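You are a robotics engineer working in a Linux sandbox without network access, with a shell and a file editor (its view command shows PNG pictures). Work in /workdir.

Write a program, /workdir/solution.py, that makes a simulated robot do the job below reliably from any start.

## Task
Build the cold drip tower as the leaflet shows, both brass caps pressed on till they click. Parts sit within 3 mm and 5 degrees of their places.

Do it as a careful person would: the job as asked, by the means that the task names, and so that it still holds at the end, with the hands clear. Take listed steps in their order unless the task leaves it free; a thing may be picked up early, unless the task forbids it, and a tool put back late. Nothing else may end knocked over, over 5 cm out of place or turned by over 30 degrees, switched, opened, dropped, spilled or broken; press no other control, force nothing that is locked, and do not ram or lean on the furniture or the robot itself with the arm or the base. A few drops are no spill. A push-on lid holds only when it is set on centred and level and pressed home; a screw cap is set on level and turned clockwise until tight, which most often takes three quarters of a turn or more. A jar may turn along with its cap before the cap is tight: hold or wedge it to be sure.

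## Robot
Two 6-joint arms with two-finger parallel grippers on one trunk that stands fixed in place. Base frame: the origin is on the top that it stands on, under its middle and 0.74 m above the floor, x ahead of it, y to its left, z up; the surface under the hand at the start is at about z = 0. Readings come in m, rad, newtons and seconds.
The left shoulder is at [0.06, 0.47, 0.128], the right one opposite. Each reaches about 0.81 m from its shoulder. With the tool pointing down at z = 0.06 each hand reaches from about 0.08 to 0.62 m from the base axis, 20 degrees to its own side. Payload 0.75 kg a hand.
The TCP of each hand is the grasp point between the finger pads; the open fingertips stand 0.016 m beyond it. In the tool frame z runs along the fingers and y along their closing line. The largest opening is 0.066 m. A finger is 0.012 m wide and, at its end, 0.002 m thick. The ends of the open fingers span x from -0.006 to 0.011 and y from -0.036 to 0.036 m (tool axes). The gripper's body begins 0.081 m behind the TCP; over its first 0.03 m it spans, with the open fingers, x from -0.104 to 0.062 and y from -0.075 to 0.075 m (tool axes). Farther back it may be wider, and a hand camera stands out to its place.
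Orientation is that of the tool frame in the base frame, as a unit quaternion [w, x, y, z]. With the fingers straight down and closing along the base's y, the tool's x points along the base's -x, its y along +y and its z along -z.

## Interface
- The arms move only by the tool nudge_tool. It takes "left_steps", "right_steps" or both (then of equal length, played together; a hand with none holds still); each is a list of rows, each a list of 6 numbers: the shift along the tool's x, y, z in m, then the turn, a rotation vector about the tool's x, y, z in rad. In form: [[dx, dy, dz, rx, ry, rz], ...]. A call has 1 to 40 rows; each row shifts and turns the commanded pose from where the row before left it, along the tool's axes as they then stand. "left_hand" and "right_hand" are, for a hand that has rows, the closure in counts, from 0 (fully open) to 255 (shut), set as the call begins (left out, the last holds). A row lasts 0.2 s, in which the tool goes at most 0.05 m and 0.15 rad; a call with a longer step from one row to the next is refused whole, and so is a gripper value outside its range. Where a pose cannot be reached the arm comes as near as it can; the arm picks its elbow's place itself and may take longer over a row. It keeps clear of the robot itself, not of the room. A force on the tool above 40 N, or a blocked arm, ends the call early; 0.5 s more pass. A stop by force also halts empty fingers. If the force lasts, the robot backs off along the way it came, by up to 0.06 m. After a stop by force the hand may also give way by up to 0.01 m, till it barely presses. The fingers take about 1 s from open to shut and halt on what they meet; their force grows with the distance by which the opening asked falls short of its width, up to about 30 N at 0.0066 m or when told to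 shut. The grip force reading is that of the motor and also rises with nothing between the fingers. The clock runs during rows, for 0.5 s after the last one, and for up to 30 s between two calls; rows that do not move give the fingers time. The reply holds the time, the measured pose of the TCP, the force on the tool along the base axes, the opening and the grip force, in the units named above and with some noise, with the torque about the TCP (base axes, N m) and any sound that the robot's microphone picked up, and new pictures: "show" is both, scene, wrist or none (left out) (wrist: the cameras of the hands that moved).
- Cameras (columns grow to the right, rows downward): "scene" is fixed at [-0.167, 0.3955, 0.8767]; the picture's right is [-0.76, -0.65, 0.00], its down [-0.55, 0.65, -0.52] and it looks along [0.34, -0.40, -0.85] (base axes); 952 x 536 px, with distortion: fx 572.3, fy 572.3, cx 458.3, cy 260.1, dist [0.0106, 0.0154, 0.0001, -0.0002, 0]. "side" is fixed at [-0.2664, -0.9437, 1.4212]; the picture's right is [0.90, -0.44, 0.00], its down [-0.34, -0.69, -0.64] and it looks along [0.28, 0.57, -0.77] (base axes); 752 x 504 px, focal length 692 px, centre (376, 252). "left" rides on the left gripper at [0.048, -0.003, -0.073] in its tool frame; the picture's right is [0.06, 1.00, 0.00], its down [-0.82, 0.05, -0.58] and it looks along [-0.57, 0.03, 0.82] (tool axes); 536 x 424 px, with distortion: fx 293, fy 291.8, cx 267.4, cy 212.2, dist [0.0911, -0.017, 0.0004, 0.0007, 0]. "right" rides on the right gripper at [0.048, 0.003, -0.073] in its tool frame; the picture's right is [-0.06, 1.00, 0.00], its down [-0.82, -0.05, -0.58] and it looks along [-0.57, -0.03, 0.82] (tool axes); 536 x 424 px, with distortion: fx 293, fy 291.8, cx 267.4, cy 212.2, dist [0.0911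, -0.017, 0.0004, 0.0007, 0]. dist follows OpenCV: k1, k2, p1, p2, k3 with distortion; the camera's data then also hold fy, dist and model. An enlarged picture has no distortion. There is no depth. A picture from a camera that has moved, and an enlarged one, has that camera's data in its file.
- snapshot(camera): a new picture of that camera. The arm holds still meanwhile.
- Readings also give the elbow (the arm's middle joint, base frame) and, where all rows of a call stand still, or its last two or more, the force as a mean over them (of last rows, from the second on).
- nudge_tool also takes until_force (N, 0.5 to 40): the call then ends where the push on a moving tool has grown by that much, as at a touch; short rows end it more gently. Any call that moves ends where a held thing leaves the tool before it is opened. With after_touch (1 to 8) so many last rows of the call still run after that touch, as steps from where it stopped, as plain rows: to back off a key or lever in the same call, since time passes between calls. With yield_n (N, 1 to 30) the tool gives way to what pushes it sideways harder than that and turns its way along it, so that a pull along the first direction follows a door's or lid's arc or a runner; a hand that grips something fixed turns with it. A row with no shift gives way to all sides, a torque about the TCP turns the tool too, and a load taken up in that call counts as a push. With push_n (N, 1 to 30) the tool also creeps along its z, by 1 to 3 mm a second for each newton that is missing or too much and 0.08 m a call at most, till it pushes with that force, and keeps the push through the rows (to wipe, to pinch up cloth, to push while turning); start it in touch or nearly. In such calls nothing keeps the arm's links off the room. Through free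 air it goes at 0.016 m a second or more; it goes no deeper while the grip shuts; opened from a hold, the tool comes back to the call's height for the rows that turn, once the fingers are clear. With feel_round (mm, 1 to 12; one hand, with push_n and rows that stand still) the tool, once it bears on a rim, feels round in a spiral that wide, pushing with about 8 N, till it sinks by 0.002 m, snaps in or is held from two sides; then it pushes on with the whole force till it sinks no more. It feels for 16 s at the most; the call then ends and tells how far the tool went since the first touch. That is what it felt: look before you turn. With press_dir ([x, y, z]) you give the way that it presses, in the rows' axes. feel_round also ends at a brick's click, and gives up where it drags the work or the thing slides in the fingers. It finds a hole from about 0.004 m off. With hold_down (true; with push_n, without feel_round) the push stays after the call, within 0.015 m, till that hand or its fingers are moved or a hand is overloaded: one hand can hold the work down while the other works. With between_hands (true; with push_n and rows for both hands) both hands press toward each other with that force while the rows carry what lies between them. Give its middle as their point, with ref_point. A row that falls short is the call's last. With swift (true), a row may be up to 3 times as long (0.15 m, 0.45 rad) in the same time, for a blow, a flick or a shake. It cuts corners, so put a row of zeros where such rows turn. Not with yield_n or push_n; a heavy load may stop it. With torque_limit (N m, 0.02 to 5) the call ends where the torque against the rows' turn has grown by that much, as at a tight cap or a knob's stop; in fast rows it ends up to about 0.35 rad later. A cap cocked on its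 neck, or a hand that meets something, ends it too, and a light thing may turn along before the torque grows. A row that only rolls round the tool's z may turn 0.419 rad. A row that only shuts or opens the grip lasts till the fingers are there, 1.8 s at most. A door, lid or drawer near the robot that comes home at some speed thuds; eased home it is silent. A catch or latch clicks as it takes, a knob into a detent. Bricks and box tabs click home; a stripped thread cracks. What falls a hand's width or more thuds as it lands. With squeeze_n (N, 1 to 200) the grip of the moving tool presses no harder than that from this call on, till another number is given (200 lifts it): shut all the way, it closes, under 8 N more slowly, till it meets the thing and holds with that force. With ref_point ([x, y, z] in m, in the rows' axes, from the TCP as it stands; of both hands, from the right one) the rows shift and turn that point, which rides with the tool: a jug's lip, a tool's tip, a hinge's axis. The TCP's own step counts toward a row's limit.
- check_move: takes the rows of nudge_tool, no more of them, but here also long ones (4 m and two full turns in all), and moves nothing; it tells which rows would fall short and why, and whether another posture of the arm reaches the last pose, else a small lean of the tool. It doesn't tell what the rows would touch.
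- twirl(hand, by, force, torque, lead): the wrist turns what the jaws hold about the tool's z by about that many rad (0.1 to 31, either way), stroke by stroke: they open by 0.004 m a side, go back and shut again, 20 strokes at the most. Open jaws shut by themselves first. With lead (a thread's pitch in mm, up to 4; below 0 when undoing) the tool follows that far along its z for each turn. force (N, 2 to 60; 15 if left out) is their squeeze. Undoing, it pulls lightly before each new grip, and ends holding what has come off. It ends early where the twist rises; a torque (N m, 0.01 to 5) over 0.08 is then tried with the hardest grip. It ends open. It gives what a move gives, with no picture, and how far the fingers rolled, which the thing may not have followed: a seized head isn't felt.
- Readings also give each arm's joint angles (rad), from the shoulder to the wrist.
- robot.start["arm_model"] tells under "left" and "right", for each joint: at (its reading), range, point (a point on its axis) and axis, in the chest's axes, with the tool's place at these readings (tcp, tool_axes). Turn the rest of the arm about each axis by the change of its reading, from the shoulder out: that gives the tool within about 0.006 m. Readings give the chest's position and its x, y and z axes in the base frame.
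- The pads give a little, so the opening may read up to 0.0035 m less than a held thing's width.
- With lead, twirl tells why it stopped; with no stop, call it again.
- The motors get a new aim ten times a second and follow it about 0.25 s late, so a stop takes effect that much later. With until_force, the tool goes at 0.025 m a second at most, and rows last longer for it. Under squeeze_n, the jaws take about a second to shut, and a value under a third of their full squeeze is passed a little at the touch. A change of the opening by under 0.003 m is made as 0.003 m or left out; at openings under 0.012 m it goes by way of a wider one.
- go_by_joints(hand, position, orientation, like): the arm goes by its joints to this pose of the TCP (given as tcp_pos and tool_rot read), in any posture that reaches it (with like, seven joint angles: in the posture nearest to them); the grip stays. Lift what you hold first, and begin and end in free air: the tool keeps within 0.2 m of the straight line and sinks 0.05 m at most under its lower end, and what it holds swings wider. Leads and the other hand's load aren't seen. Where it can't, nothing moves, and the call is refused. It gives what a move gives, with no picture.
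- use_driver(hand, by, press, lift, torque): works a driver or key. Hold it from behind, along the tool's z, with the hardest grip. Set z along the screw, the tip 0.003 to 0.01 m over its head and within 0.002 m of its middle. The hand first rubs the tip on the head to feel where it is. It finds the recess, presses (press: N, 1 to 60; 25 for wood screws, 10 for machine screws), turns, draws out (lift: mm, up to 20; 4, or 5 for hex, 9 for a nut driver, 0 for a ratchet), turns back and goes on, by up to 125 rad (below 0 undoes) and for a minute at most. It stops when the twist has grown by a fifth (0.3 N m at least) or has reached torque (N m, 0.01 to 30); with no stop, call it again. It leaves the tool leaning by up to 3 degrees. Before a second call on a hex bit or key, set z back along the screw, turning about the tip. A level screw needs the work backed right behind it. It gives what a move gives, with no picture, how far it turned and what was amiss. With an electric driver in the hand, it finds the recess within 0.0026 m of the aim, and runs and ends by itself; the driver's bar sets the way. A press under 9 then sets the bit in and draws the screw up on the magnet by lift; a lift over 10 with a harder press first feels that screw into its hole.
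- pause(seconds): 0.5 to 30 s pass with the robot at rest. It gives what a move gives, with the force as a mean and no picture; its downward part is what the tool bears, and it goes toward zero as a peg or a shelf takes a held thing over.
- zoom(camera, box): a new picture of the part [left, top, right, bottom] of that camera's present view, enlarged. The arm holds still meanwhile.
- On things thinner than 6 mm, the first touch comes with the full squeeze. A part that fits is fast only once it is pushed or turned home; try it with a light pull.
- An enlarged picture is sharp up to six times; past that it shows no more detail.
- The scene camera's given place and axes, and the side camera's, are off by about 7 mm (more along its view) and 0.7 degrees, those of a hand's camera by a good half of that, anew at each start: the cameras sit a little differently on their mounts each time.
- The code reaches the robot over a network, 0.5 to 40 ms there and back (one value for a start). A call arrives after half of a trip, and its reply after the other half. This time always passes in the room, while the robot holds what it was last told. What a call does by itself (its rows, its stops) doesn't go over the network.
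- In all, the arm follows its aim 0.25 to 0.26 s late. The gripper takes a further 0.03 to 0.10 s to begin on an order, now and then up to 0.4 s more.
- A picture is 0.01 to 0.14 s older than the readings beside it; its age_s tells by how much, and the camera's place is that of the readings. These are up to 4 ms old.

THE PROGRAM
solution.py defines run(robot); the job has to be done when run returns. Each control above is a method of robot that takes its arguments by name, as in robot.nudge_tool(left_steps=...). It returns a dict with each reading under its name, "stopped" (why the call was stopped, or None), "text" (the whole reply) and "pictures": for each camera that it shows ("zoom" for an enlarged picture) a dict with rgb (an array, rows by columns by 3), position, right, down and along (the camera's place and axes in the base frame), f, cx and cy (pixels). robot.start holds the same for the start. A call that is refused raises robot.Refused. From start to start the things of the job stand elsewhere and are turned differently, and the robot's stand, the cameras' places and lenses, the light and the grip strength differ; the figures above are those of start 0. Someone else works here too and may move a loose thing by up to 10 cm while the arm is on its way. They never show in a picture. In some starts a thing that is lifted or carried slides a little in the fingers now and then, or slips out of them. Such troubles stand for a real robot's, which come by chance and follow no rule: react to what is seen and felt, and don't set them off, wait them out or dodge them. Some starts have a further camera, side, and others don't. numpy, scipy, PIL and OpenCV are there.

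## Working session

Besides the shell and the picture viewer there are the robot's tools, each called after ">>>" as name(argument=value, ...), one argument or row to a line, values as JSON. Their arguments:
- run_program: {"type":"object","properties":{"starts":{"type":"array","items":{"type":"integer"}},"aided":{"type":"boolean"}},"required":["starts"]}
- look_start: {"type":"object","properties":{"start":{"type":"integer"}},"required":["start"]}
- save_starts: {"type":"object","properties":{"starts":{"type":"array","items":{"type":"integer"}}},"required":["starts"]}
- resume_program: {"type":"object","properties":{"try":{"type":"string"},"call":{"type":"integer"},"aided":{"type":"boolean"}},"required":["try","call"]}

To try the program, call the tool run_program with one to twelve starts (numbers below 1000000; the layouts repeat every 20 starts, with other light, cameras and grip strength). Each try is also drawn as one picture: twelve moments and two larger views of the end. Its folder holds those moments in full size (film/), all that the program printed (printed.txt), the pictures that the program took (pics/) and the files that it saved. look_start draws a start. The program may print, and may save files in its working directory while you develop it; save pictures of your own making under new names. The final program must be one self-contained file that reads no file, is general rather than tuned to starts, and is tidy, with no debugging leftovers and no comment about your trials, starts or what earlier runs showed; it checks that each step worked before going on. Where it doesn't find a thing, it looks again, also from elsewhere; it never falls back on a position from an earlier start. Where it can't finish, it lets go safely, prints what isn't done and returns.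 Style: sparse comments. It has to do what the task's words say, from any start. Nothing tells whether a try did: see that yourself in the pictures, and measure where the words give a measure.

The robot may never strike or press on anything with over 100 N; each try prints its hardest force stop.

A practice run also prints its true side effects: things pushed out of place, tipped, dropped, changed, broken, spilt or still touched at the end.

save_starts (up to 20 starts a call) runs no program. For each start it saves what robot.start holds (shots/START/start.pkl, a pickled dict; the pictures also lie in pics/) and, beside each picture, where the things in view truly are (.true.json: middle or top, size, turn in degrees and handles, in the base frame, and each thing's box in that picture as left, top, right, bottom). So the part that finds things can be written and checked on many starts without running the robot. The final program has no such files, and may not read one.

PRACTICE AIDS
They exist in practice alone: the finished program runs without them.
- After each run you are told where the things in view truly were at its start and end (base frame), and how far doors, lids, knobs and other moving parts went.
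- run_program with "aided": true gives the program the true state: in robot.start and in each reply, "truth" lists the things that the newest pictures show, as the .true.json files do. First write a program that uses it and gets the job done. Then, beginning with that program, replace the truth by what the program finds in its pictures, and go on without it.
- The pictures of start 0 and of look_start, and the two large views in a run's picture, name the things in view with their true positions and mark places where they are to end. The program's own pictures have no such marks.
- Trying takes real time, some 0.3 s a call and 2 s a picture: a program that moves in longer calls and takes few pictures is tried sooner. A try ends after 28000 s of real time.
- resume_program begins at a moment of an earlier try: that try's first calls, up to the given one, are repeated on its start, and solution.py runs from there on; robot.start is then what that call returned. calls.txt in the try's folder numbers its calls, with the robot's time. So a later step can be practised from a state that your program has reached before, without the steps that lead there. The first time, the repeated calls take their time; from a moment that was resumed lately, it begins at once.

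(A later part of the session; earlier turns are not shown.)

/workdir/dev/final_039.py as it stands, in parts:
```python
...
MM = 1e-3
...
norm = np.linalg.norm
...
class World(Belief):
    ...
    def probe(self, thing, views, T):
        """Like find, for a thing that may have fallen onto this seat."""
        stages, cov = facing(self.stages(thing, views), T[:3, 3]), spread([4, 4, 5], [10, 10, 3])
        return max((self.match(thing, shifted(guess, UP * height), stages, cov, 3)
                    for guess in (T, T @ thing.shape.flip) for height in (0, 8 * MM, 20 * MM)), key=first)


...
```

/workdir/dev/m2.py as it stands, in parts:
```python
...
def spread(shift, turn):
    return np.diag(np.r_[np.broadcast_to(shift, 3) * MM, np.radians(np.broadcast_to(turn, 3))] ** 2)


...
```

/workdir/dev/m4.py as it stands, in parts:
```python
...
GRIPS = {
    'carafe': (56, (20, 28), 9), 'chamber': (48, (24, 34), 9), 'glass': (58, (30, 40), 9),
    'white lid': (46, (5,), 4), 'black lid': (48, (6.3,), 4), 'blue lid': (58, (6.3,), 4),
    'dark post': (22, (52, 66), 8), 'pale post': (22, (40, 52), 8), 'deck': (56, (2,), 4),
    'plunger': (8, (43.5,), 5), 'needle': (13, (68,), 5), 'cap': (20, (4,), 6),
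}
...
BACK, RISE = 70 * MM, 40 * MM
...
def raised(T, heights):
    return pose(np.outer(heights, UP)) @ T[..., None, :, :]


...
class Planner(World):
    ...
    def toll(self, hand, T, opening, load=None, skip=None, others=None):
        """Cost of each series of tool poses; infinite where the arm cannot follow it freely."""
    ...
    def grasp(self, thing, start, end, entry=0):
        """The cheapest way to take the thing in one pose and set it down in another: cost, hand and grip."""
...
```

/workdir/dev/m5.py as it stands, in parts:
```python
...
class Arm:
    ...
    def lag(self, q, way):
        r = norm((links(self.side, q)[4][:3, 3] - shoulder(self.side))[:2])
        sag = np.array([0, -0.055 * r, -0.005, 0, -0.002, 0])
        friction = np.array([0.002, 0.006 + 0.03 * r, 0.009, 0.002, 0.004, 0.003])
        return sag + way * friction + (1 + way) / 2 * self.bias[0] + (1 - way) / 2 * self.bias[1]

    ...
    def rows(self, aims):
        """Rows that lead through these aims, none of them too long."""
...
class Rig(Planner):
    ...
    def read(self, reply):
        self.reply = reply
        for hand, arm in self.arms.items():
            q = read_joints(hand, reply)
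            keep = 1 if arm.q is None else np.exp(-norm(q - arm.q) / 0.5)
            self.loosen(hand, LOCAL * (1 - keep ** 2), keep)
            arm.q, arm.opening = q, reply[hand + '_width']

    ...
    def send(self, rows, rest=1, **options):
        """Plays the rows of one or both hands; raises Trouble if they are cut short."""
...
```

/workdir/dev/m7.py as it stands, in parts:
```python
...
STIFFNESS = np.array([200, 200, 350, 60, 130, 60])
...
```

```bash
cd /workdir/runs; sed -n '/^FILL 11/,$p' 040_start128/log.txt | cut -c1-210 | head -75
```

```text
FILL 11 cap call 291 cpu 84
 take right cap at [306.0 -156.0 10.6] lean 0 tilt 0.50
  look 58 c293 t451  r:cap0.47 r:cap0.73
  look 59 c295 t454  r:cap0.62
  gripped width 18.5 force 31.2 inhand [10.1 0.0 18.2] ax [-27.6 -0.0 -50.2]
  look 60 c302 t466  inhand [10.9 0.0 17.9] ax [-30.7 0.1 -48.4] off [-0.6 -0.7 53.3] [-0.7 3.1] r:cap0.54 r:cap0.54
   steer [27.0]  -> [-0.7 -1.3 25.3] [-0.1 0.5] F [1.5 5.0 1.4]
   steer [18.0]  -> [-0.6 -1.2 19.1] [0.0 0.2] F [2.7 4.8 1.9]
  look 61 c306 t471  inhand [11.1 -0.1 17.7] ax [-31.2 0.3 -48.1] off [-0.3 -1.6 18.8] [-0.4 0.7] r:cap0.47
   steer [12.8]  -> [-0.2 -0.8 11.4] [0.3 0.2] F [2.5 4.7 1.1]
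   steer [5.4]  -> [-0.2 -0.8 3.3] [0.3 0.2] F [1.0 0.4 1.4]
   !! 311 nudge_tool None ['heard: snap']
   pressed True [0.4 0.2 -1.0]
    glide gap [1.2 -0.7 -1.4] [-0.2 -0.2 0.0] F [0.8 -0.2 -2.0] dq [-1.6 0.6 3.2 -3.6 -2.1 -3.1] q [1.1 0.0 1.5 -0.0 1.0 0.0] cmd-q [1.1 -33.8 -15.9 -1.4 1.9 -1.8]
  look 62 c316 t481  l:cap0.61 r:cap0.65
FILL 12 cap call 316 cpu 89
 take left cap at [359.2 211.0 10.2] lean 0 tilt 0.25
  look 63 c318 t485  l:cap0.73
  look 64 c320 t487  l:cap0.64
    glide gap [0.3 0.2 2.0] [0.0 -0.3 -0.2] F [-0.6 0.0 1.3] dq [0.5 -5.2 -0.1 -4.2 2.2 -1.2] q [0.7 0.2 2.1 0.0 0.6 -0.1] cmd-q [0.5 -7.2 -0.8 0.2 -1.3 0.5]
    glide gap [1.3 -1.1 2.1] [-0.4 -0.5 0.2] F [0.9 -2.1 -1.5] dq [0.7 -4.2 -0.6 -2.3 -5.4 5.8] q [0.7 0.2 2.1 0.0 0.6 -0.1] cmd-q [1.0 -37.3 -1.3 -5.0 0.5 7.0]
    glide gap [0.1 -0.1 1.7] [-0.1 -0.1 0.3] F [2.1 -1.5 -1.8] dq [0.6 -4.4 -0.1 -1.7 1.6 6.8] q [0.7 0.2 2.1 0.0 0.6 -0.1] cmd-q [2.8 -39.6 -1.1 -5.6 -0.8 6.5]
  gripped width 18.9 force 31.5 inhand [7.2 -0.0 19.1] ax [-14.3 0.0 -55.5]
  look 65 c329 t502  inhand [7.1 0.1 18.8] ax [-15.0 0.2 -55.3] off [-0.7 0.7 53.8] [0.2 -0.6] l:cap0.54 r:cap0.59
   steer [27.0]  -> [-1.5 -0.1 28.8] [-0.0 0.4] F [1.9 -4.2 1.3]
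   steer [18.0]  -> [-0.4 1.5 17.7] [-0.1 -0.3] F [0.0 -0.5 2.2]
  look 66 c333 t506  inhand [7.1 0.0 18.8] ax [-15.0 0.2 -55.3] off [-0.2 1.4 17.4] [-0.1 -0.3] l:cap0.52 r:cap0.60
   steer [11.4]  -> [0.4 0.5 11.6] [0.1 -0.3] F [0.5 0.2 2.1]
   steer [5.6]  -> [-0.3 0.2 7.1] [-0.2 0.1] F [1.9 -5.1 1.2]
   steer [1.5]  -> [-0.4 -0.6 1.5] [-0.1 0.2] F [-0.4 0.3 2.6]
   pressed False [0.3 -0.8 -1.3]
  TROUBLE it does not click
  look 67 c346 t522  inhand [6.2 -0.0 16.2] ax [-16.1 0.5 -55.0] off [0.7 -0.4 70.7] [0.9 -0.8] l:cap0.44 l:cap0.77
  look 68 c348 t527  inhand [6.3 -0.0 16.2] ax [-16.1 0.6 -55.0] l:cap0.46
    glide gap [-0.7 1.5 -1.3] [0.6 0.1 -0.1] F [-0.9 0.4 -3.2] dq [1.2 1.5 1.9 -5.6 5.3 1.2] q [0.8 0.0 2.0 -0.2 0.8 0.7] cmd-q [4.3 -33.0 -20.0 -3.8 12.7 4.1]
  look 69 c353 t534  l:cap0.67
 take left cap at [361.3 209.5 10.6] lean 1 tilt 0.50
  look 70 c357 t541  l:cap0.71
  look 71 c359 t544  l:cap0.67
  gripped width 18.9 force 31.1 inhand [9.8 0.0 18.6] ax [-27.6 -0.0 -50.2]
  look 72 c366 t555  inhand [8.9 -0.0 18.2] ax [-28.1 0.0 -49.9] off [-1.3 0.5 54.3] [0.2 -0.3] l:cap0.53 r:cap0.69
   steer [27.0]  -> [-1.2 0.5 26.1] [0.2 -0.4] F [0.0 -0.7 1.4]
   steer [18.0]  -> [-1.3 0.2 16.8] [0.3 0.1] F [1.1 -0.6 1.3]
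  look 73 c370 t559  inhand [9.0 -0.0 18.3] ax [-28.5 0.2 -49.7] off [-1.4 0.4 16.5] [0.6 -0.2] l:cap0.48 r:cap0.45
   steer [10.5]  -> [0.5 1.3 9.4] [0.2 -0.2] F [-0.1 -0.5 1.0]
   steer [1.5]  -> [0.3 -0.2 2.2] [0.1 -0.1] F [1.1 -0.2 2.1]
   !! 375 nudge_tool None ['heard: snap']
   pressed True [0.3 -0.3 -1.2]
    glide gap [1.2 -2.3 -1.6] [0.1 0.1 0.0] F [-0.2 -0.8 -2.9] dq [0.7 9.3 -5.3 0.6 -2.2 0.5] q [1.0 -0.1 1.6 0.4 1.4 -1.2] cmd-q [1.6 -27.2 -24.7 -2.6 3.7 10.2]
  look 74 c380 t570  l:peg0.18 l:cap0.72 l:cap0.51 r:cap0.51
FILL 13 glass call 380 cpu 99
```

```bash
cd /workdir; cat dev/m[1-7].py > /tmp/cat.py; cmp /tmp/cat.py dev/final_039.py && echo same; wc -l /tmp/cat.py; awk 'length>120{print FILENAME": "FNR": "length}' dev/m[1-7].py; head -c 600 solution.py
```

```text
same
1871 /tmp/cat.py
dev/m2.py: 136: 123
dev/m4.py: 113: 123
dev/m4.py: 187: 123
dev/m4.py: 200: 125
dev/m5.py: 136: 121
dev/m6.py: 104: 121
dev/m6.py: 171: 123
dev/m7.py: 126: 122
import os,sys
os.environ['OMP_NUM_THREADS']=os.environ['OPENBLAS_NUM_THREADS']='1'
def run(robot):
    import shutil; shutil.copy('/workdir/dev/live.py','live.py'); sys.path.insert(0,os.getcwd())
    import live; live.run(robot)
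```

```bash
cd /workdir; cat dev/m7.py
```

```text
# Handling a part

STIFFNESS = np.array([200, 200, 350, 60, 130, 60])


class Hands(Scout):
    def holds(self, hand, thing):
        return -(10 if thing.kind == 'needle' else 5) < self.arms[hand].opening / MM - GRIPS[thing.kind][0] < 2.5

    def attach(self, hand, thing):
        """The closed fingers have centred the thing between them."""
        H = inv(self.tcp(hand)) @ self.where(thing)
        pad = np.array([4, 0, 16 - GRIPS[thing.kind][2]]) * MM
        held = apply(inv(H), pad) * [bool(thing.shape.slabs), 0, 1]
        if thing.shape.slabs:
            turn = np.cross(H[:3, 1], [0, np.sign(H[1, 1]), 0])
        else:
            turn = np.cross(H[:3, 2], H[:3, 2] * [1, 0, 1])
            H = H @ pose(R=about(2, np.arctan2(-H[1, 0], H[1, 1])))
        R = rot(turn) @ H[:3, :3]
        H = pose(apply(H, held) * [1, 0, 1] - R @ held, R)
        A = adjoint(inv(H) @ pose(pad))
        self.set(thing, H, A @ spread([1.2, 0.5, 1.2], [1, 2.5, 1]) @ A.T, hand)
        self.arms[hand].load = thing

    def watch(self, hand, hands=SIDE):
        """Looks, and allows for the held thing having slid between the fingers."""
        thing = self.arms[hand].load
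        A = adjoint(inv(self.where(thing)) @ pose([0.004, 0, 0.01]))
        self.look(hands, [(thing, A @ spread([3, 0.5, 3], [1.5, 8, 1.5]) @ A.T)])

    def approach(self, hand, thing, G, opening):
        """Brings the tool to this pose on the thing, checking on the way that the thing is still there."""
        planned = self.where(thing)
        goals = backed(planned @ G, [BACK, 0])
        roomy = np.isfinite(self.toll(hand, goals[None, :1], OPEN)[0])
        self.travel(hand, self.solve(hand, goals), OPEN if roomy else opening)
        for distance, doubt in ((22 * MM, 3), (0, 1.5)):
            self.look([hand], [(thing, jiggle(thing, doubt, doubt))])
            if not self.present(thing, least=0.55 if thing.kind == 'deck' else 0.3):
                self.lose(thing)
                raise Trouble(f'the {thing.kind} is not where it was')
            if norm(apply(self.where(thing), thing.shape.middle) - apply(planned, thing.shape.middle)) > 6 * MM:
                raise Trouble(f'the {thing.kind} has shifted')
            self.settle(thing)
            self.glide(hand, backed(self.where(thing) @ G, [distance])[0], 8 * MM if distance else 5 * MM,
                       **jaws(hand, opening))
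        for allowed in (1.2, 1.6, 2.2, 3.5):
            if norm(gap(self.tcp(hand), self.where(thing) @ G)[:3]) < allowed * MM:
                return
            if norm(self.reply[hand + '_ft_force']) > 20:
                break
            self.glide(hand, self.where(thing) @ G)
        raise Trouble(f'the hand does not get to the {thing.kind}')

    def free(self, thing):
        """Slides a thing that cannot be taken where it lies to a better place."""
        options = list(self.shoves(thing))
        if not options:
            self.lose(thing)
            raise Trouble('there is no way to take it')
        _, hand, G, stroke = min(options, key=first)
        self.hand = hand
        self.approach(hand, thing, G, 0)
        self.lose(thing)
        self.glide(hand, shifted(self.tcp(hand), stroke), 4 * MM)
        self.glide(hand, backed(self.tcp(hand), [BACK])[0])
        self.recover(hand)

    def take(self, hand, thing, G):
        self.approach(hand, thing, G, gaping(thing.kind))
        self.grip(hand, 0)
        if not self.holds(hand, thing):
            self.lose(thing)
            raise Trouble(f'the {thing.kind} is not in the grip')
        self.taken = self.where(thing), self.tcp(hand)
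        self.attach(hand, thing)
        self.glide(hand, shifted(self.tcp(hand), UP * RISE))

    def offset(self, hand, seat):
        """Pose of the held thing from its seat."""
        return inv(seat) @ self.tcp(hand) @ self.where(self.arms[hand].load)

    def over(self, hand, seat, spots):
        """Poses of the tool that hold the thing upright at these spots over its seat."""
        thing, R = self.arms[hand].load, upright(self.offset(hand, seat))[:3, :3]
        if thing.shape.slabs:
            R = about(2, np.pi * (R[0, 0] < 0))
        return seat @ pose(spots, R) @ inv(self.where(thing))

    def steer(self, hand, seat, height, **options):
        self.glide(hand, self.over(hand, seat, UP * height), 5 * MM, **options)
        return self.offset(hand, seat)[2, 3]

    def stir(self, hand, seat, height, radius):
        """Bears down lightly while going round in a circle."""
        angles = np.linspace(0, 2 * np.pi, 9)[1:] + self.rng.uniform(0, 2 * np.pi)
        spots = np.r_[np.c_[radius * np.cos(angles), radius * np.sin(angles), np.full(8, height)], [UP * height]]
        self.follow({hand: self.solve(hand, self.over(hand, seat, spots))}, learn=False)
        return self.offset(hand, seat)[2, 3]

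    def sink(self, hand, seat, gate, height):
        """Lowers the held thing through a gate to this height over its seat, feeling round where it catches."""
        now, tries = self.offset(hand, seat)[2, 3], 0
        while now > height + (1.2 if tries < 2 else 2.5) * MM and tries < 7:
            if tries == 3:
                self.watch(hand)
                now = self.offset(hand, seat)[2, 3]
            before, stride = now, 6 * MM if now > gate - 3 * MM else 10 * MM
            if tries:
                now = self.stir(hand, seat, max(now - 3.5 * MM, height - 2 * MM), (0.4 + 0.4 * tries) * MM)
            else:
                now = self.steer(hand, seat, max(now - stride, height - 1.5 * MM), learn=False)
            tries = 0 if now < before - 1.5 * MM else tries + 1
        return now < height + 3.5 * MM

    def press(self, hand, seat):
        """Pushes the held cap down from the shoulder till it clicks, with each joint braced for its share."""
        arm = self.arms[hand]
        q, levers, height = arm.q, -jacobian(arm.side, arm.q)[2], self.offset(hand, seat)[2, 3]
        way = np.eye(6)[1]
        for force in (6, 11, 16, 21, 26, 31):
            if not self.clicked:
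                self.send({hand: arm.rows([q + arm.lag(q, way) + way * height / levers[1] + force * levers / STIFFNESS])})
        arm.way = np.zeros(6)
        self.send({hand: arm.rows(np.linspace(arm.aim, arm.q + arm.lag(arm.q, arm.way), 4)[1:])})

    def release(self, hand, parent=None):
        arm, thing = self.arms[hand], self.arms[hand].load
        T = self.tcp(hand) @ self.where(thing)
        self.grip(hand, min(GRIPS[thing.kind][0] * MM + 12 * MM, OPEN))
        arm.load = None
        self.set(thing, inv(self.where(parent)) @ T if parent else T, jiggle(thing, 1.5, 2), parent)
        with contextlib.suppress(Trouble):
            self.glide(hand, backed(self.tcp(hand), [BACK])[0], 12 * MM)

    def posture(self, hand, goals, entry):
        """The best pose of the tool for setting the held thing on the first goal it can, and the postures round it."""
        thing = self.arms[hand].load
        for goal in goals:
            places = spins(thing, goal) @ inv(self.where(thing))
            tolls = self.place_toll(hand, thing, places, entry)
            if np.isfinite(tolls.min()):
                T = places[tolls.argmin()]
                return T, self.solve(hand, np.concatenate([raised(T, [entry + RISE, 0]), backed(T, [BACK])]))
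        raise Trouble(f'there is no way to set down the {thing.kind}')

    def refuges(self, thing):
        """Where to put the held thing back: as it stood, on a free place, or as it now lies in the hand."""
        home, T = self.taken
        if home[2, 3] < 25 * MM and thing.shape.height < 70 * MM:
            yield home
        yield from itertools.islice(self.havens(thing), 60)
        T = T @ self.where(thing)
        yield shifted(T, UP * (apply(home, thing.shape.skin)[:, 2].min() - apply(T, thing.shape.skin)[:, 2].min()))

    def set_down(self, hand, goals):
        thing = self.arms[hand].load
        self.watch(hand, [hand])
        T, q = self.posture(hand, (shifted(goal, UP * 2 * MM) for goal in goals), 0)
        goal = T @ self.where(thing)
        self.travel(hand, q)
        self.watch(hand, [hand])
        for height, learn in ((8 * MM, True), (-3 * MM, False)):
            self.glide(hand, shifted(goal, UP * height) @ inv(self.where(thing)), 5 * MM, learn=learn)
        self.release(hand)
        self.look([hand], [(thing, jiggle(thing, 3, 4))])
        if not self.present(thing):
            self.lose(thing)

    def rise(self, hand, height):
        """Goes straight up, or as nearly so as the arm can."""
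        T, side = self.tcp(hand), SIDE[hand]
        inward = (shoulder(side) - T[:3, 3]) * [1, 1, 0]
        for share, drift in itertools.product((1, 0.5), (0, 0.5, 1.5)):
            goal = shifted(T, share * height * (UP + drift * inward))
            if np.isfinite(strain(self.solve(hand, goal))):
                return self.glide(hand, goal)

    def recover(self, hand):
        """Puts back what the hand holds and lifts it clear."""
        arm = self.arms[hand]
        for attempt in range(5):
            with contextlib.suppress(Trouble):
                if arm.load:
                    self.grip(hand, 0)
                if arm.load and self.holds(hand, arm.load) and attempt < 3:
                    self.rise(hand, 70 * MM)
                    self.set_down(hand, self.refuges(arm.load))
                elif arm.load:
                    self.lose(arm.load)
                    arm.load = None
                if arm.opening > 1.5 * MM:
                    self.grip(hand, max(arm.opening, 30 * MM))
                return self.rise(hand, max(0.15 - self.tcp(hand)[2, 3], 40 * MM))


# The job

# Kind, distance from the middle, height of the seat, what centres it, and the heights over the seat at which it enters
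STEPS = [
    ('carafe', 0, 14, 'base', [6]),
    ('white lid', 0, 68, 'carafe', [6]),
    ('dark post', 72, 20, 'base', [13]),
    ('deck', 0, 104, 'dark post', [23]),
    ('chamber', 0, 102, 'deck', [12]),
    ('plunger', 0, 118, 'chamber', [38]),
    ('black lid', 0, 150, 'chamber', [22, 6]),
    ('pale post', 72, 114, 'dark post', [13]),
    ('deck', 0, 184, 'pale post', [23]),
    ('cap', 72, 194, 'pale post', [13]),
    ('glass', 0, 182, 'deck', [12]),
    ('needle', 0, 178, 'glass', [64, 8]),
    ('blue lid', 0, 236, 'glass', [24, 6]),
]


class Slot:
    """A place in the tower."""

    def __init__(self, kind, x, z, carriers, gates):
        self.kind, self.carriers, self.gates = kind, carriers, np.array(gates) * MM
        self.spot, self.thing = np.array([x, 0, z]) * MM, None


class Job(Hands):
    def lay_out(self):
        """The slots in the leaflet's order; of a pair, the one farther from the parts comes first."""
        slots, base = [], self.where(self.base)
        for kind, x, z, carrier, gates in STEPS:
            near = shoulder(-np.sign(sum(self.where(t)[1, 3] for t in self.things if t.kind == kind)))
            far = 1 if base[:3, 0] @ (base[:3, 3] - near) > 0 else -1
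            for side in (far, -far)[:1 + bool(x)]:
                under = [s for s in slots if s.kind == carrier and s.spot[0] * side * x >= 0]
                slots.append(Slot(kind, side * x, z, under[-1 - (kind == 'deck'):], gates))
        return slots

    def seat(self, slot):
        """Where the slot's part belongs, as the parts under it stand."""
        base = self.where(self.base)
        tops = np.array([apply(inv(base) @ self.where(s.thing), UP * s.thing.shape.height) for s in slot.carriers])
        spot, yaw = slot.spot.copy(), 0
        if slot.carriers:
            spot[:2] = tops[:, :2].mean(0)
        if len(slot.carriers) == 2:
            yaw = np.arctan((tops[0, 1] - tops[1, 1]) / (tops[0, 0] - tops[1, 0]))
        return base @ pose(spot, about(2, yaw))

    def choose(self, slot, parts):
        """The part for a slot, the hand and grip, and a stopover if there is no direct way; or None."""
        seat, entry = self.seat(slot), slot.gates[0]
        options = [(*self.grasp(part, self.where(part), seat, entry), None) for part in parts]
        costs = np.array([option[0] for option in options])
        if slot.kind == 'deck' and len(parts) == 2:
            upper = shifted(seat, UP * 80 * MM)
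            costs += [min(self.grasp(part, self.where(part), upper, entry)[0], 20) for part in parts[::-1]]
        if not np.isfinite(costs).any():
            options = [self.stopover(part, seat, entry) for part in parts]
            costs = np.array([option[0] for option in options])
        return (parts[costs.argmin()], *options[costs.argmin()][1:]) if np.isfinite(costs).any() else None

    def carry(self, hand, slot):
        """Brings the held thing over its slot, and the other hand's camera beside it."""
        T, q = self.posture(hand, [self.seat(slot)], slot.gates[0])
        target = self.seat(slot)[:3, 3] + UP * slot.gates[-1]
        bearing = ((T @ mount(SIDE[hand]))[:3, 3] - target)[:2]
        post = self.lookout(other(hand), target, self.bulk(hand, np.r_[q, [self.arms[hand].q]]),
                            lambda bearings: 2.5 * (bearings @ bearing / norm(bearing) + 0.35) ** 2)
        self.travel(other(hand), rest_posture(other(hand)) if post is None else post, OPEN)
        self.travel(hand, q)
        self.watch(hand)
        if not self.present(*self.tower()):
            self.stale = True
            raise Trouble('the tower is not where it was')

    def insert(self, hand, slot):
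        cap, self.clicked = slot.kind == 'cap', False
        for above in (14 * MM, 5 * MM):
            self.steer(hand, self.seat(slot), slot.gates[0] + above)
        try:
            for gate, height in zip(slot.gates, list(slot.gates[1:] + 5 * MM) + [3 * MM * cap]):
                self.watch(hand)
                if not self.sink(hand, self.seat(slot), gate, height):
                    raise Trouble('it does not go in')
            if cap:
                self.press(hand, self.seat(slot))
        except Trouble:
            if not (cap and self.clicked):
                raise
        if cap and not self.clicked:
            raise Trouble('it does not click')

    def centre(self, hand, slot):
        """Slides a vessel, which has play in its deck, onto the tower's axis."""
        self.watch(hand)
        place = self.where(self.base) @ pose(slot.spot)
        for _ in range(3):
            if norm(self.offset(hand, place)[:2, 3]) > 0.7 * MM:
                self.steer(hand, place, 0.3 * MM)

    def sits(self, slot, thing):
        E = inv(self.seat(slot)) @ self.where(thing)
        return abs(E[2, 3]) < 2 * MM and norm(E[:2, 3]) < 4 * MM and lean(E) < 3.5

    def adopt(self, slot, thing):
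        """Counts the thing as built in; from now on it goes with the base."""
        base, seat = inv(self.where(self.base)), self.seat(slot)
        if thing.parent is None:
            self.set(thing, base @ self.where(thing), jiggle(thing, 1, 1), self.base)
        T = base @ seat @ pose(R=upright(inv(seat) @ self.where(thing))[:3, :3])
        self.pin_down(thing, T, [0.7, 0.7, 0.2], [0.15, 0.15, 99])
        slot.thing = thing

    def inspect(self, slot, thing):
        for part in self.tower()[1:]:
            self.loosen(part, jiggle(part, [0.3, 0.3, 0.05], 0.1))
        self.look(SIDE, [(thing, jiggle(thing, 2, 3))])
        if slot.kind == 'cap' or (self.present(thing) and self.sits(slot, thing)):
            return self.adopt(slot, thing)
        if self.present(thing):
            self.set(thing, self.where(thing), jiggle(thing, 1, 1))
        else:
            self.lose(thing)
        raise Trouble('it does not sit right')

    def fill(self, slot):
        """One go at building a part in; it may end with the part only brought to a better place."""
        if self.stale or not self.loose([slot.kind]):
            self.rescan(self.hand, [(slot.kind, self.seat(slot))])
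        parts = self.loose([slot.kind])
        if not parts:
            raise Trouble('it is not seen')
        for thing in parts:
            if slot.kind != 'cap' and self.sits(slot, thing):
                return self.adopt(slot, thing)
        way = self.choose(slot, parts)
        if way is None:
            return self.free(parts[0])
        thing, self.hand, G, stopover = way
        self.take(self.hand, thing, G)
        if stopover is not None:
            return self.set_down(self.hand, [stopover])
        self.carry(self.hand, slot)
        self.insert(self.hand, slot)
        if slot.kind in ('chamber', 'glass'):
            self.centre(self.hand, slot)
        self.release(self.hand, self.base)
        self.inspect(slot, thing)

    def build(self):
        """Builds the tower; returns the kinds of the parts that are not in place."""
        self.hand = 'left'
        if not any(self.survey(lower) for lower in (0, 0.02, 0.04)):
            raise Trouble('the base and the parts are not seen')
        self.slots = self.lay_out()
        for slot in self.slots:
            self.shunned = []
            for _ in range(14):
                try:
                    if slot.thing is None:
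                        self.fill(slot)
                except Trouble as trouble:
                    print(f'{slot.kind}: {trouble}')
                    self.shunned.append({hand: arm.q for hand, arm in self.arms.items()})
                    self.recover(self.hand)
            if slot.thing is None:
                break
        return self.review()

    def review(self):
        """Looks the tower over and takes the hands away."""
        views = []
        for hand in SIDE:
            with contextlib.suppress(Trouble):
                views += self.circle(hand)
        for hand in SIDE:
            with contextlib.suppress(Trouble):
                self.travel(hand, rest_posture(hand))
        self.seen = self.fit(views, self.things)[1]
        return [slot.kind for slot in self.slots if slot.thing is None or not self.present(slot.thing, least=0.2)]


def run(robot):
    job = Job(robot)
    try:
        undone = job.build()
        print('Not in place: ' + ', '.join(undone) if undone else 'The tower is built and both caps have clicked.')
    except (Trouble, robot.Refused) as trouble:
        print(f'The tower is not finished: {trouble}')
        with contextlib.suppress(robot.Refused):
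            job.recover(job.hand)
```

```bash
cd /workdir; for s in "m2.py 136" "m4.py 113" "m4.py 187" "m4.py 200" "m5.py 136" "m6.py 104" "m6.py 171" "m7.py 126"; do set -- $s; echo "--- $1 $2"; sed -n "$(($2-2)),$(($2+1))p" dev/$1; done
```

```text
--- m2.py 136
    'cap': Shape().turned([(10, 0), (10, 16), (5, 22)], socket=4.6),
    'plunger': Shape().turned([(20.5, 0), (20.5, 3)] + pin(3, 51)),
    'needle': Shape().turned([(3.5, 0), (3.5, 8), (12, 8), (12, 12), (3, 12), (3, 68), (6.5, 68), (6.5, 80.2), (4.7, 82)]),
    'carafe': vessel([(28, 0), (28, 39.5), (22, 54), (22, 60)], [(25, 3.5), (25, 39.5), (19, 52.5), (19, 59)]),
--- m4.py 113
        toll = self.toll(hand, backed(T, [0, BACK / 4, BACK / 2, BACK]), gaping(thing.kind), skip=thing)
        good = np.isfinite(toll)
        toll[good] += self.toll(hand, raised(T[good], [RISE / 2, RISE, 1.5 * RISE]), GRIPS[thing.kind][0] * MM, skip=thing)
        return toll / 2 + 3 * T[..., 2, 1] ** 2
--- m4.py 187
                    brink, end = self.room(foot + path, 0, thing).max() > 2 * MM, foot + path[-2]
                    cramped = 40 - 300 * self.room(end + UP * 0.15, 0.11, thing)
                    cost += 5 * brink + 200 * max(0.2 - end[0], 0) + min(self.grasp(thing, slid[-2], slid[-2])[0], cramped)
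                    yield cost.min(), hand, inv(start) @ T[good][cost.argmin()], strokes[cost.argmin()]
--- m4.py 200
        line = target + ray[:, None] * np.linspace(0.045, 0.16, 9)[:, None]
        blocked = np.maximum(0, 1 - self.room(line, 0, others=(others[0], others[1] - 15 * MM)).min(1) / 0.022)
        cost += 3 * blocked + 10 * reach + 4 * (ray[:, 2] - 0.55) ** 2 + side(ray[:, :2] / norm(ray[:, :2], axis=1)[:, None])
        return self.solve(hand, T[cost.argmin()]) if np.isfinite(cost.min()) else None
--- m5.py 136
        middles, radii = self.balls(hand, arm.q if q is None else q, arm.opening, self.cargo(hand))
        keep = (radii > 0.01) | (np.arange(len(radii)) % 7 == 0)
        return middles[..., keep, :].reshape(-1, 3), np.resize(np.maximum(radii[keep], 0.01), middles[..., keep, 0].size)

--- m6.py 104

        for thing in map(Thing, self.missing()):
            best = max([(0, None)] + [self.probe(thing, views, T) for kind, T in seats if kind == thing.kind], key=first)
            for level in levels:
--- m6.py 171
        before = self.where(self.base)
        T = self.where(self.base) if self.register(self.base, views) else before
        self.set(self.base, max(spins(self.base, T), key=lambda S: S[:3, 0] @ before[:3, 0]), spread([2, 2, 0], [0, 0, 1]))

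--- m7.py 126
        for force in (6, 11, 16, 21, 26, 31):
            if not self.clicked:
                self.send({hand: arm.rows([q + arm.lag(q, way) + way * height / levers[1] + force * levers / STIFFNESS])})
        arm.way = np.zeros(6)
```

```bash
cd /workdir; cat dev/m4.py
```

```text
# Planning

# Width, heights of the fingertips on the part, and how far behind the tips it is held, in mm
GRIPS = {
    'carafe': (56, (20, 28), 9), 'chamber': (48, (24, 34), 9), 'glass': (58, (30, 40), 9),
    'white lid': (46, (5,), 4), 'black lid': (48, (6.3,), 4), 'blue lid': (58, (6.3,), 4),
    'dark post': (22, (52, 66), 8), 'pale post': (22, (40, 52), 8), 'deck': (56, (2,), 4),
    'plunger': (8, (43.5,), 5), 'needle': (13, (68,), 5), 'cap': (20, (4,), 6),
}
# Further heights, for a part that lies in a tight spot
SPARE = {'dark post': (4, 28), 'pale post': (4, 22), 'plunger': (14, 29), 'needle': (18, 36, 52),
         'carafe': (4,), 'chamber': (13, 43), 'glass': (22, 49)}
TILTS = np.array([-1.9, -1.6, -1.3, -0.9, -0.5, -0.25, 0, 0.25, 0.5, 0.7, 0.9, 1.05, 1.2, 1.35, 1.6, 1.9])
LOWEST = np.array([-1.1, -1.75, 0.3, -2.9, 0.25, -2.9])
HIGHEST = np.array([1.31, 1.17, 2.9, 2.9, 1.9, 2.9])
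BACK, RISE = 70 * MM, 40 * MM
# How a deck turns when it is pushed off its middle
GYRATION = 67 * MM


def grips(kind):
    """Poses of the tool on a part, each with a cost."""
    _, heights, depth = GRIPS[kind]
    shifts = (0, -14, 14, -26, 26, -44, 44, -62, 62) if kind == 'deck' else (0,)
    tilt, height, shift = grid(TILTS, heights + SPARE.get(kind, ()), shifts).T
    pad = np.c_[3.5 + 3 * np.sin(tilt), 0 * tilt, np.full(len(tilt), 16 - depth)] * MM
    G = pointing(np.outer(shift * MM, [1, 0, 0]), 0, tilt) @ pose(-pad)
    tips = apply(G, finger(0, 1, [0])[0])[..., 2].min(1)
    cost = 0.8 * (tilt - 0.5) ** 2 + abs(shift) / 25 + 5 * (~np.isin(height, heights) | (abs(shift) > 30))
    return shifted(G, np.outer(height * MM - tips, UP)), cost


def spins(thing, T):
    """The poses in which the thing looks just as it does in T."""
    if thing.shape.slabs:
        return T @ pose(R=about(2, np.array([0, np.pi])))
    return T @ pose(R=about(2, np.arctan2(T[2, 1], T[2, 0]) + np.arange(24) * np.pi / 12))


def gaping(kind):
    return min(GRIPS[kind][0] * MM + 16 * MM, OPEN)


def backed(T, distances):
    return T[..., None, :, :] @ pose(-np.outer(distances, UP))


def raised(T, heights):
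    return pose(np.outer(heights, UP)) @ T[..., None, :, :]


def strain(q):
    """Cost of postures near the limits or with a twisted forearm; infinite beyond them."""
    edge = np.minimum(q - LOWEST, HIGHEST - q)
    cost = (np.maximum(0, 1 - edge / [0.1, 0.1, 0.45, 0.3, 0.4, 0.3]) ** 2).sum(-1)
    return np.where((edge >= 0).all(-1), 1.5 * cost + 0.12 * q[..., 3] ** 2 + 0.04 * q[..., 5] ** 2, np.inf)


class Planner(World):
    floor = 0
    # Postures of the arms at which this step went wrong before
    shunned = ()

    def balls(self, hand, q, opening, load=None):
        """Balls that cover the arm, the fingers and a load, given as a thing and its pose in the hand."""
        frames, back = self.chain(hand, q)[0], np.array([0, 5, 11, 19, 29, 41, 54, 68, 82]) * MM
        cuts = np.concatenate([finger(opening, sign, back) for sign in (1, -1)])
        local = np.concatenate([cuts, (cuts[:, :1] + cuts[:, 3:]) / 2], 1).reshape(-1, 3)
        radii = np.repeat(np.tile(0.1 * back, 2), 5)
        if load:
            skin = load[0].shape.skin
            skin = apply(load[1], skin[np.linspace(0, len(skin) - 1, min(len(skin), 90)).astype(int)])
            local, radii = np.r_[local, skin], np.r_[radii, np.full(len(skin), 2 * MM)]
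        middles, sizes = arm_balls(frames)
        return np.concatenate([apply(frames[-1], local), middles], -2), np.r_[radii, sizes + 4 * MM]

    def room(self, middles, radii, skip=None, others=None):
        """Free space round each ball, up to 40 mm; others are the balls of the other arm."""
        points, radii = middles.reshape(-1, 3), np.broadcast_to(radii, middles.shape[:-1]).ravel()
        d = np.minimum(np.minimum(points[:, 2] - self.floor, 0.66 - points[:, 0]) - radii, 0.04)
        solids = [(t.shape, self.where(t), 0) for t in self.things if t.parent not in SIDE and t is not skip]
        # The robot stops short of its own stand by itself, so the margin there may shrink when a step is hard
        solids += [(*fixture, min(len(self.shunned), 3) * 4 * MM) for fixture in FIXTURES]
        for shape, T, give in solids:
            middle = apply(T, shape.middle)
            near = np.flatnonzero((points[:, 2] - radii < apply(T, shape.skin)[:, 2].max() + 0.04)
                                  & (abs(points[:, 1] - middle[1]) < shape.bulk + 0.09))
            d[near] = np.minimum(d[near], shape.distance(apply(inv(T), points[near])) - radii[near] + give)
        if others is not None:
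            for middle, radius in zip(*others):
                d = np.minimum(d, norm(points - middle, axis=1) - radii - radius - 15 * MM)
        return d.reshape(middles.shape[:-1])

    def toll(self, hand, T, opening, load=None, skip=None, others=None):
        """Cost of each series of tool poses; infinite where the arm cannot follow it freely."""
        q = self.solve(hand, T)
        cost = strain(q).max(-1)
        cost[~(abs(np.diff(q, axis=-2)).max((-1, -2), initial=0) < 0.7)] = np.inf
        for postures in self.shunned:
            cost += 6 * np.fmax(0, 1 - norm(q - postures[hand], axis=-1).min(-1) / 0.35)
        good = np.isfinite(cost)
        if good.any():
            d = self.room(*self.balls(hand, q[good], opening, load), skip, others).min(-2)
            tight = np.maximum(0, 1 - d / (14 * MM)) ** 2
            cost[good] += np.where(d.min(-1) > -0.6 * MM, 0.08 * tight.sum(-1) + 2 * tight[:, -24:].max(-1), np.inf)
        return cost

    def pick_toll(self, hand, thing, T):
        toll = self.toll(hand, backed(T, [0, BACK / 4, BACK / 2, BACK]), gaping(thing.kind), skip=thing)
        good = np.isfinite(toll)
        toll[good] += self.toll(hand, raised(T[good], [RISE / 2, RISE, 1.5 * RISE]), GRIPS[thing.kind][0] * MM, skip=thing)
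        return toll / 2 + 3 * T[..., 2, 1] ** 2

    def place_toll(self, hand, thing, T, entry):
        width = GRIPS[thing.kind][0] * MM
        toll = self.toll(hand, raised(T, np.linspace(0, entry + RISE, 4)), width, skip=thing)
        good = np.isfinite(toll)
        toll[good] += self.toll(hand, backed(T[good], [0, BACK / 3, BACK]), min(width + 12 * MM, OPEN), skip=thing)
        return toll / 2

    def grasp(self, thing, start, end, entry=0):
        """The cheapest way to take the thing in one pose and set it down in another: cost, hand and grip."""
        G, extra = grips(thing.kind)
        picks, options = spins(thing, start)[:, None] @ G, []
        for hand in SIDE:
            pick = self.pick_toll(hand, thing, picks)
            cost = extra + pick.min(0)
            good = np.isfinite(cost)
            cost[good] += self.place_toll(hand, thing, spins(thing, end)[:, None] @ G[good], entry).min(0)
            best = cost.argmin()
            options.append((cost[best], hand, inv(start) @ picks[pick[:, best].argmin(), best]))
        return min(options, key=first)

    def havens(self, thing):
        """Free places on the table and the boards, as poses in which the thing rests there."""
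        ways = [T for T in rests(thing.shape) if abs(T[2, 2] - 0.5 * (thing.kind != 'needle')) < 0.6]
        for _ in range(1500):
            level, T = self.rng.choice([0, 10 * MM]), ways[self.rng.integers(len(ways)) * self.rng.integers(2)]
            T = shifted(T, [self.rng.uniform(0.12, 0.42), self.rng.normal(0, 0.15), level - 5 * MM])
            skin = apply(T, thing.shape.skin)
            if (self.room(skin + UP * 25 * MM, 0, thing).min() > 20 * MM
                    and self.room(skin * [1, 1, 0] + UP * (level + 2 * MM), 0, thing).max() < 3 * MM
                    and self.air(thing, shifted(T, UP * 25 * MM)) > 20 * MM):
                yield T

    def stopover(self, thing, seat, entry):
        """The way to put the thing on a free place, if possible one from which it can go to its seat."""
        options = []
        for T in itertools.islice(self.havens(thing), 120):
            cost, hand, G = self.grasp(thing, self.where(thing), T)
            if np.isfinite(cost):
                cost += min(self.grasp(thing, T, seat, entry)[0], 100 + 100 * norm(T[:2, 3] - seat[:2, 3]))
                options.append((cost + 1 - T[2, 2], hand, G, T))
            if sum(option[0] < 100 for option in options) > 5:
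                break
        return min(options, key=first, default=(np.inf,))

    def shoves(self, thing):
        """Ways to push the thing to a more open place: cost, hand, pose of the shut fingers on it, stroke."""
        start, reach, turns = self.where(thing), np.arange(0, 0.12, 2 * MM), np.arange(24) * np.pi / 12
        middle, skin = apply(start, thing.shape.middle), apply(start, thing.shape.skin)[:, 2]
        foot, heights = np.r_[middle[:2], skin.min()], (5 * MM, min(0.7 * np.ptp(skin), 14 * MM))
        heading, tilt, behind, height = grid(turns[::2], (-0.75, -0.4, 0, 0.4, 0.75), (0, 5 * MM, 12 * MM), heights).T
        levers = (0, -70 * MM, 70 * MM) if thing.shape.slabs else (0,)
        for way, lever, hand in itertools.product(about(2, turns)[..., 0], levers, SIDE):
            aside = lever * np.cross(UP, way)
            depths = thing.shape.distance(apply(inv(start), middle + aside - np.outer(reach, way)))
            tips = foot + aside - np.outer(reach[np.argmax(depths > 6 * MM)] + behind, way) + np.outer(height, UP)
            T = pointing(tips, heading, tilt) @ pose(finger(0, 1, [0])[0].mean(0) * [-1, 0, -1])
            entry = self.toll(hand, backed(T, [0, BACK / 4, BACK / 2, BACK]), 0) + 100 * (height + behind)
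            good = np.isfinite(entry) & (depths[0] < 0 or not lever)
            for length in (30 * MM, 60 * MM, 100 * MM) if good.any() else ():
                steps = np.linspace(0.1, 1.1, 11) * length / (GYRATION ** 2 + lever ** 2)
                path = np.outer(steps, way) * GYRATION ** 2
                slid = pose(middle + path, about(2, -lever * steps)) @ shifted(start, -middle)
                if min(self.air(thing, shifted(S, UP * 3 * MM)) for S in slid) < -0.5 * MM:
                    break
                strokes = np.outer(behind[good] + length, way)
                along = pose(strokes[:, None] * np.linspace(0, 1, 7)[:, None]) @ T[good, None]
                along = np.concatenate([along, backed(along[:, -1], [BACK / 2, BACK])], 1)
                cost = entry[good] + self.toll(hand, along, 0, skip=thing) + 30 * length
                if np.isfinite(cost).any():
                    brink, end = self.room(foot + path, 0, thing).max() > 2 * MM, foot + path[-2]
                    cramped = 40 - 300 * self.room(end + UP * 0.15, 0.11, thing)
                    cost += 5 * brink + 200 * max(0.2 - end[0], 0) + min(self.grasp(thing, slid[-2], slid[-2])[0], cramped)
                    yield cost.min(), hand, inv(start) @ T[good][cost.argmin()], strokes[cost.argmin()]

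    def lookout(self, hand, target, others, side):
        """Joint angles from which this hand's camera sees the target past the other arm; side rates its bearings."""
        heading, tilt, reach = grid(np.arange(24) * np.pi / 12, (0.1, 0.35, 0.6, 0.85), (0.17, 0.22, 0.28, 0.35)).T
        camera = mount(SIDE[hand])
        T = pointing(target, heading, tilt) @ pose(-apply(camera, np.outer(reach, [0, -0.25, 0.97])))
        eye = (T @ camera)[:, :3, 3]
        ray = (eye - target) / reach[:, None]
        cost = self.toll(hand, T[:, None], OPEN, others=others)
        line = target + ray[:, None] * np.linspace(0.045, 0.16, 9)[:, None]
        blocked = np.maximum(0, 1 - self.room(line, 0, others=(others[0], others[1] - 15 * MM)).min(1) / 0.022)
        cost += 3 * blocked + 10 * reach + 4 * (ray[:, 2] - 0.55) ** 2 + side(ray[:, :2] / norm(ray[:, :2], axis=1)[:, None])
        return self.solve(hand, T[cost.argmin()]) if np.isfinite(cost.min()) else None

    def route(self, hand, start, goal, opening, load, others):
        """A free way through joint space, as a list of postures, or None."""
        def clear(q):
            return self.room(*self.balls(hand, q, opening, load), others=others)

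        ends = np.array([start, goal])
        drifts = np.r_[np.zeros((3, 2)), self.rng.normal(0, 0.035, (20, 2))]
        moves = pose(np.c_[drifts, np.r_[0.04, 0.09, 0.16, self.rng.uniform(0.04, 0.24, 20)]])
        lifts = self.solve(hand, moves @ self.tool(hand, ends)[:, None]).reshape(-1, 6)
        mixed = start + (goal - start) * self.rng.uniform(size=(40, 1)) + self.rng.normal(0, 0.25, (40, 6))
        mixed[:, 1] -= self.rng.uniform(0, 0.7, 40)
        nodes = np.r_[lifts, [rest_posture(hand)], mixed]
        nodes = nodes[np.isfinite(strain(nodes))]
        nodes = np.r_[ends, nodes[clear(nodes).min(-1) > 0.022]]
        spots, given = self.balls(hand, nodes, opening)[0][:, ::12], clear(ends)
        lengths = norm(spots[:, None] - spots, axis=-1).max(-1) + 0.08 * norm(nodes[:, None] - nodes, axis=-1) + 0.03
        passed = set()
        for _ in range(400):
            before, way = dijkstra(lengths, indices=1, return_predecessors=True)[1], [0]
            if before[0] < 0:
                return None
            while way[-1] != 1:
                way.append(before[way[-1]])
            for a, b in zip(way, way[1:]):
                if (a, b) not in passed:
                    t = np.linspace(0, 1, int(lengths[a, b] / 0.015) + 2)[:, None]
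                    need = np.full((len(t), given.shape[1]), 0.02)
                    for end, along in ((a, t), (b, 1 - t)):
                        need = np.minimum(need, given[end] - 3 * MM + 0.15 * along * lengths[a, b]) if end < 2 else need
                    if (clear(nodes[a] + t * (nodes[b] - nodes[a])) < need).any():
                        lengths[a, b] = lengths[b, a] = 0
                        break
                    passed.add((a, b))
            else:
                return nodes[way]
        return None


def rest_posture(hand):
    side = SIDE[hand]
    return inverse(side, pointing([0.26, -0.33 * side, 0.26], 0.6 * side, 0.1))
```

```bash
cd /workdir; python3 - <<'E'
import re
def sub(f,a,b):
    s=open('dev/'+f).read(); assert s.count(a)==1,(f,a,s.count(a)); open('dev/'+f,'w').write(s.replace(a,b))
sub('m2.py',"""(12, 12), (3, 12), (3, 68), (6.5, 68), (6.5, 80.2), (4.7, 82)]),""","""(12, 12), (3, 12), (3, 68),
                              (6.5, 68), (6.5, 80.2), (4.7, 82)]),""")
sub('m4.py',"""        toll[good] += self.toll(hand, raised(T[good], [RISE / 2, RISE, 1.5 * RISE]), GRIPS[thing.kind][0] * MM, skip=thing)""",
"""        toll[good] += self.toll(hand, raised(T[good], [RISE / 2, RISE, 1.5 * RISE]),
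                                GRIPS[thing.kind][0] * MM, skip=thing)""")
sub('m4.py',"""                    cost += 5 * brink + 200 * max(0.2 - end[0], 0) + min(self.grasp(thing, slid[-2], slid[-2])[0], cramped)""",
"""                    cost += (5 * brink + 200 * max(0.2 - end[0], 0)
                             + min(self.grasp(thing, slid[-2], slid[-2])[0], cramped))""")
sub('m4.py',"""        cost += 3 * blocked + 10 * reach + 4 * (ray[:, 2] - 0.55) ** 2 + side(ray[:, :2] / norm(ray[:, :2], axis=1)[:, None])""",
"""        cost += (3 * blocked + 10 * reach + 4 * (ray[:, 2] - 0.55) ** 2
                 + side(ray[:, :2] / norm(ray[:, :2], axis=1)[:, None]))""")
sub('m5.py',"""        return middles[..., keep, :].reshape(-1, 3), np.resize(np.maximum(radii[keep], 0.01), middles[..., keep, 0].size)""",
"""        return (middles[..., keep, :].reshape(-1, 3),
                np.resize(np.maximum(radii[keep], 0.01), middles[..., keep, 0].size))""")
sub('m6.py',"""            best = max([(0, None)] + [self.probe(thing, views, T) for kind, T in seats if kind == thing.kind], key=first)""",
"""            best = max([(0, None)] + [self.probe(thing, views, T) for kind, T in seats if kind == thing.kind],
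                       key=first)""")
sub('m6.py',"""key=lambda S: S[:3, 0] @ before[:3, 0]), spread([2, 2, 0], [0, 0, 1]))""","""key=lambda S: S[:3, 0] @ before[:3, 0]),
                 spread([2, 2, 0], [0, 0, 1]))""")
sub('m7.py',"""                self.send({hand: arm.rows([q + arm.lag(q, way) + way * height / levers[1] + force * levers / STIFFNESS])})""",
"""                self.send({hand: arm.rows([q + arm.lag(q, way) + way * height / levers[1]
                                           + force * levers / STIFFNESS])})""")
E
cat dev/m[1-7].py > solution.py; cp solution.py dev/final_041.py
python3 - <<'E'
import ast
a=ast.dump(ast.parse(open('/workdir/solution.py').read())); b=ast.dump(ast.parse(open('/workdir/dev/final_039.py').read()))
print('same program:',a==b)
E
awk 'length>120' solution.py | wc -l; grep -nE "open\(|pickle|truth|imwrite|\.save|import " solution.py; grep -n "#" solution.py | head -80; python3 -m pyflakes solution.py 2>&1 | head
```

```text
same program: True
0
2:import contextlib
3:import functools
4:import itertools
5:import operator
6:import re
8:import cv2
9:import numpy as np
10:from scipy.sparse.csgraph import dijkstra
11:from scipy.spatial.transform import Rotation
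19:# Poses
86:# Arm kinematics; side is -1 for the left arm and 1 for the right
150:# Shapes, given in mm from the middle of the underside
332:# Pictures
336:# Brightness, redness and blueness against the table top: mean and spread
514:# What is known of the arms and the things, as one Gaussian
690:# Finding the things
853:# Planning
855:# Width, heights of the fingertips on the part, and how far behind the tips it is held, in mm
862:# Further heights, for a part that lies in a tight spot
869:# How a deck turns when it is pushed off its middle
913:    # Postures of the arms at which this step went wrong before
934:        # The robot stops short of its own stand by itself, so the margin there may shrink when a step is hard
1099:# Moving and looking
1299:# Keeping track of the parts
1303:# What stands on each board to hold the posts and the needle, and where, in mm
1306:# Place, heading and tilt of the left tool; the right one mirrors them
1333:    # Where a part was last before it went missing
1488:# Handling a part
1686:# The job
1688:# Kind, distance from the middle, height of the seat, what centres it, and the heights over the seat at which it enters
python3.13: No module named pyflakes
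```

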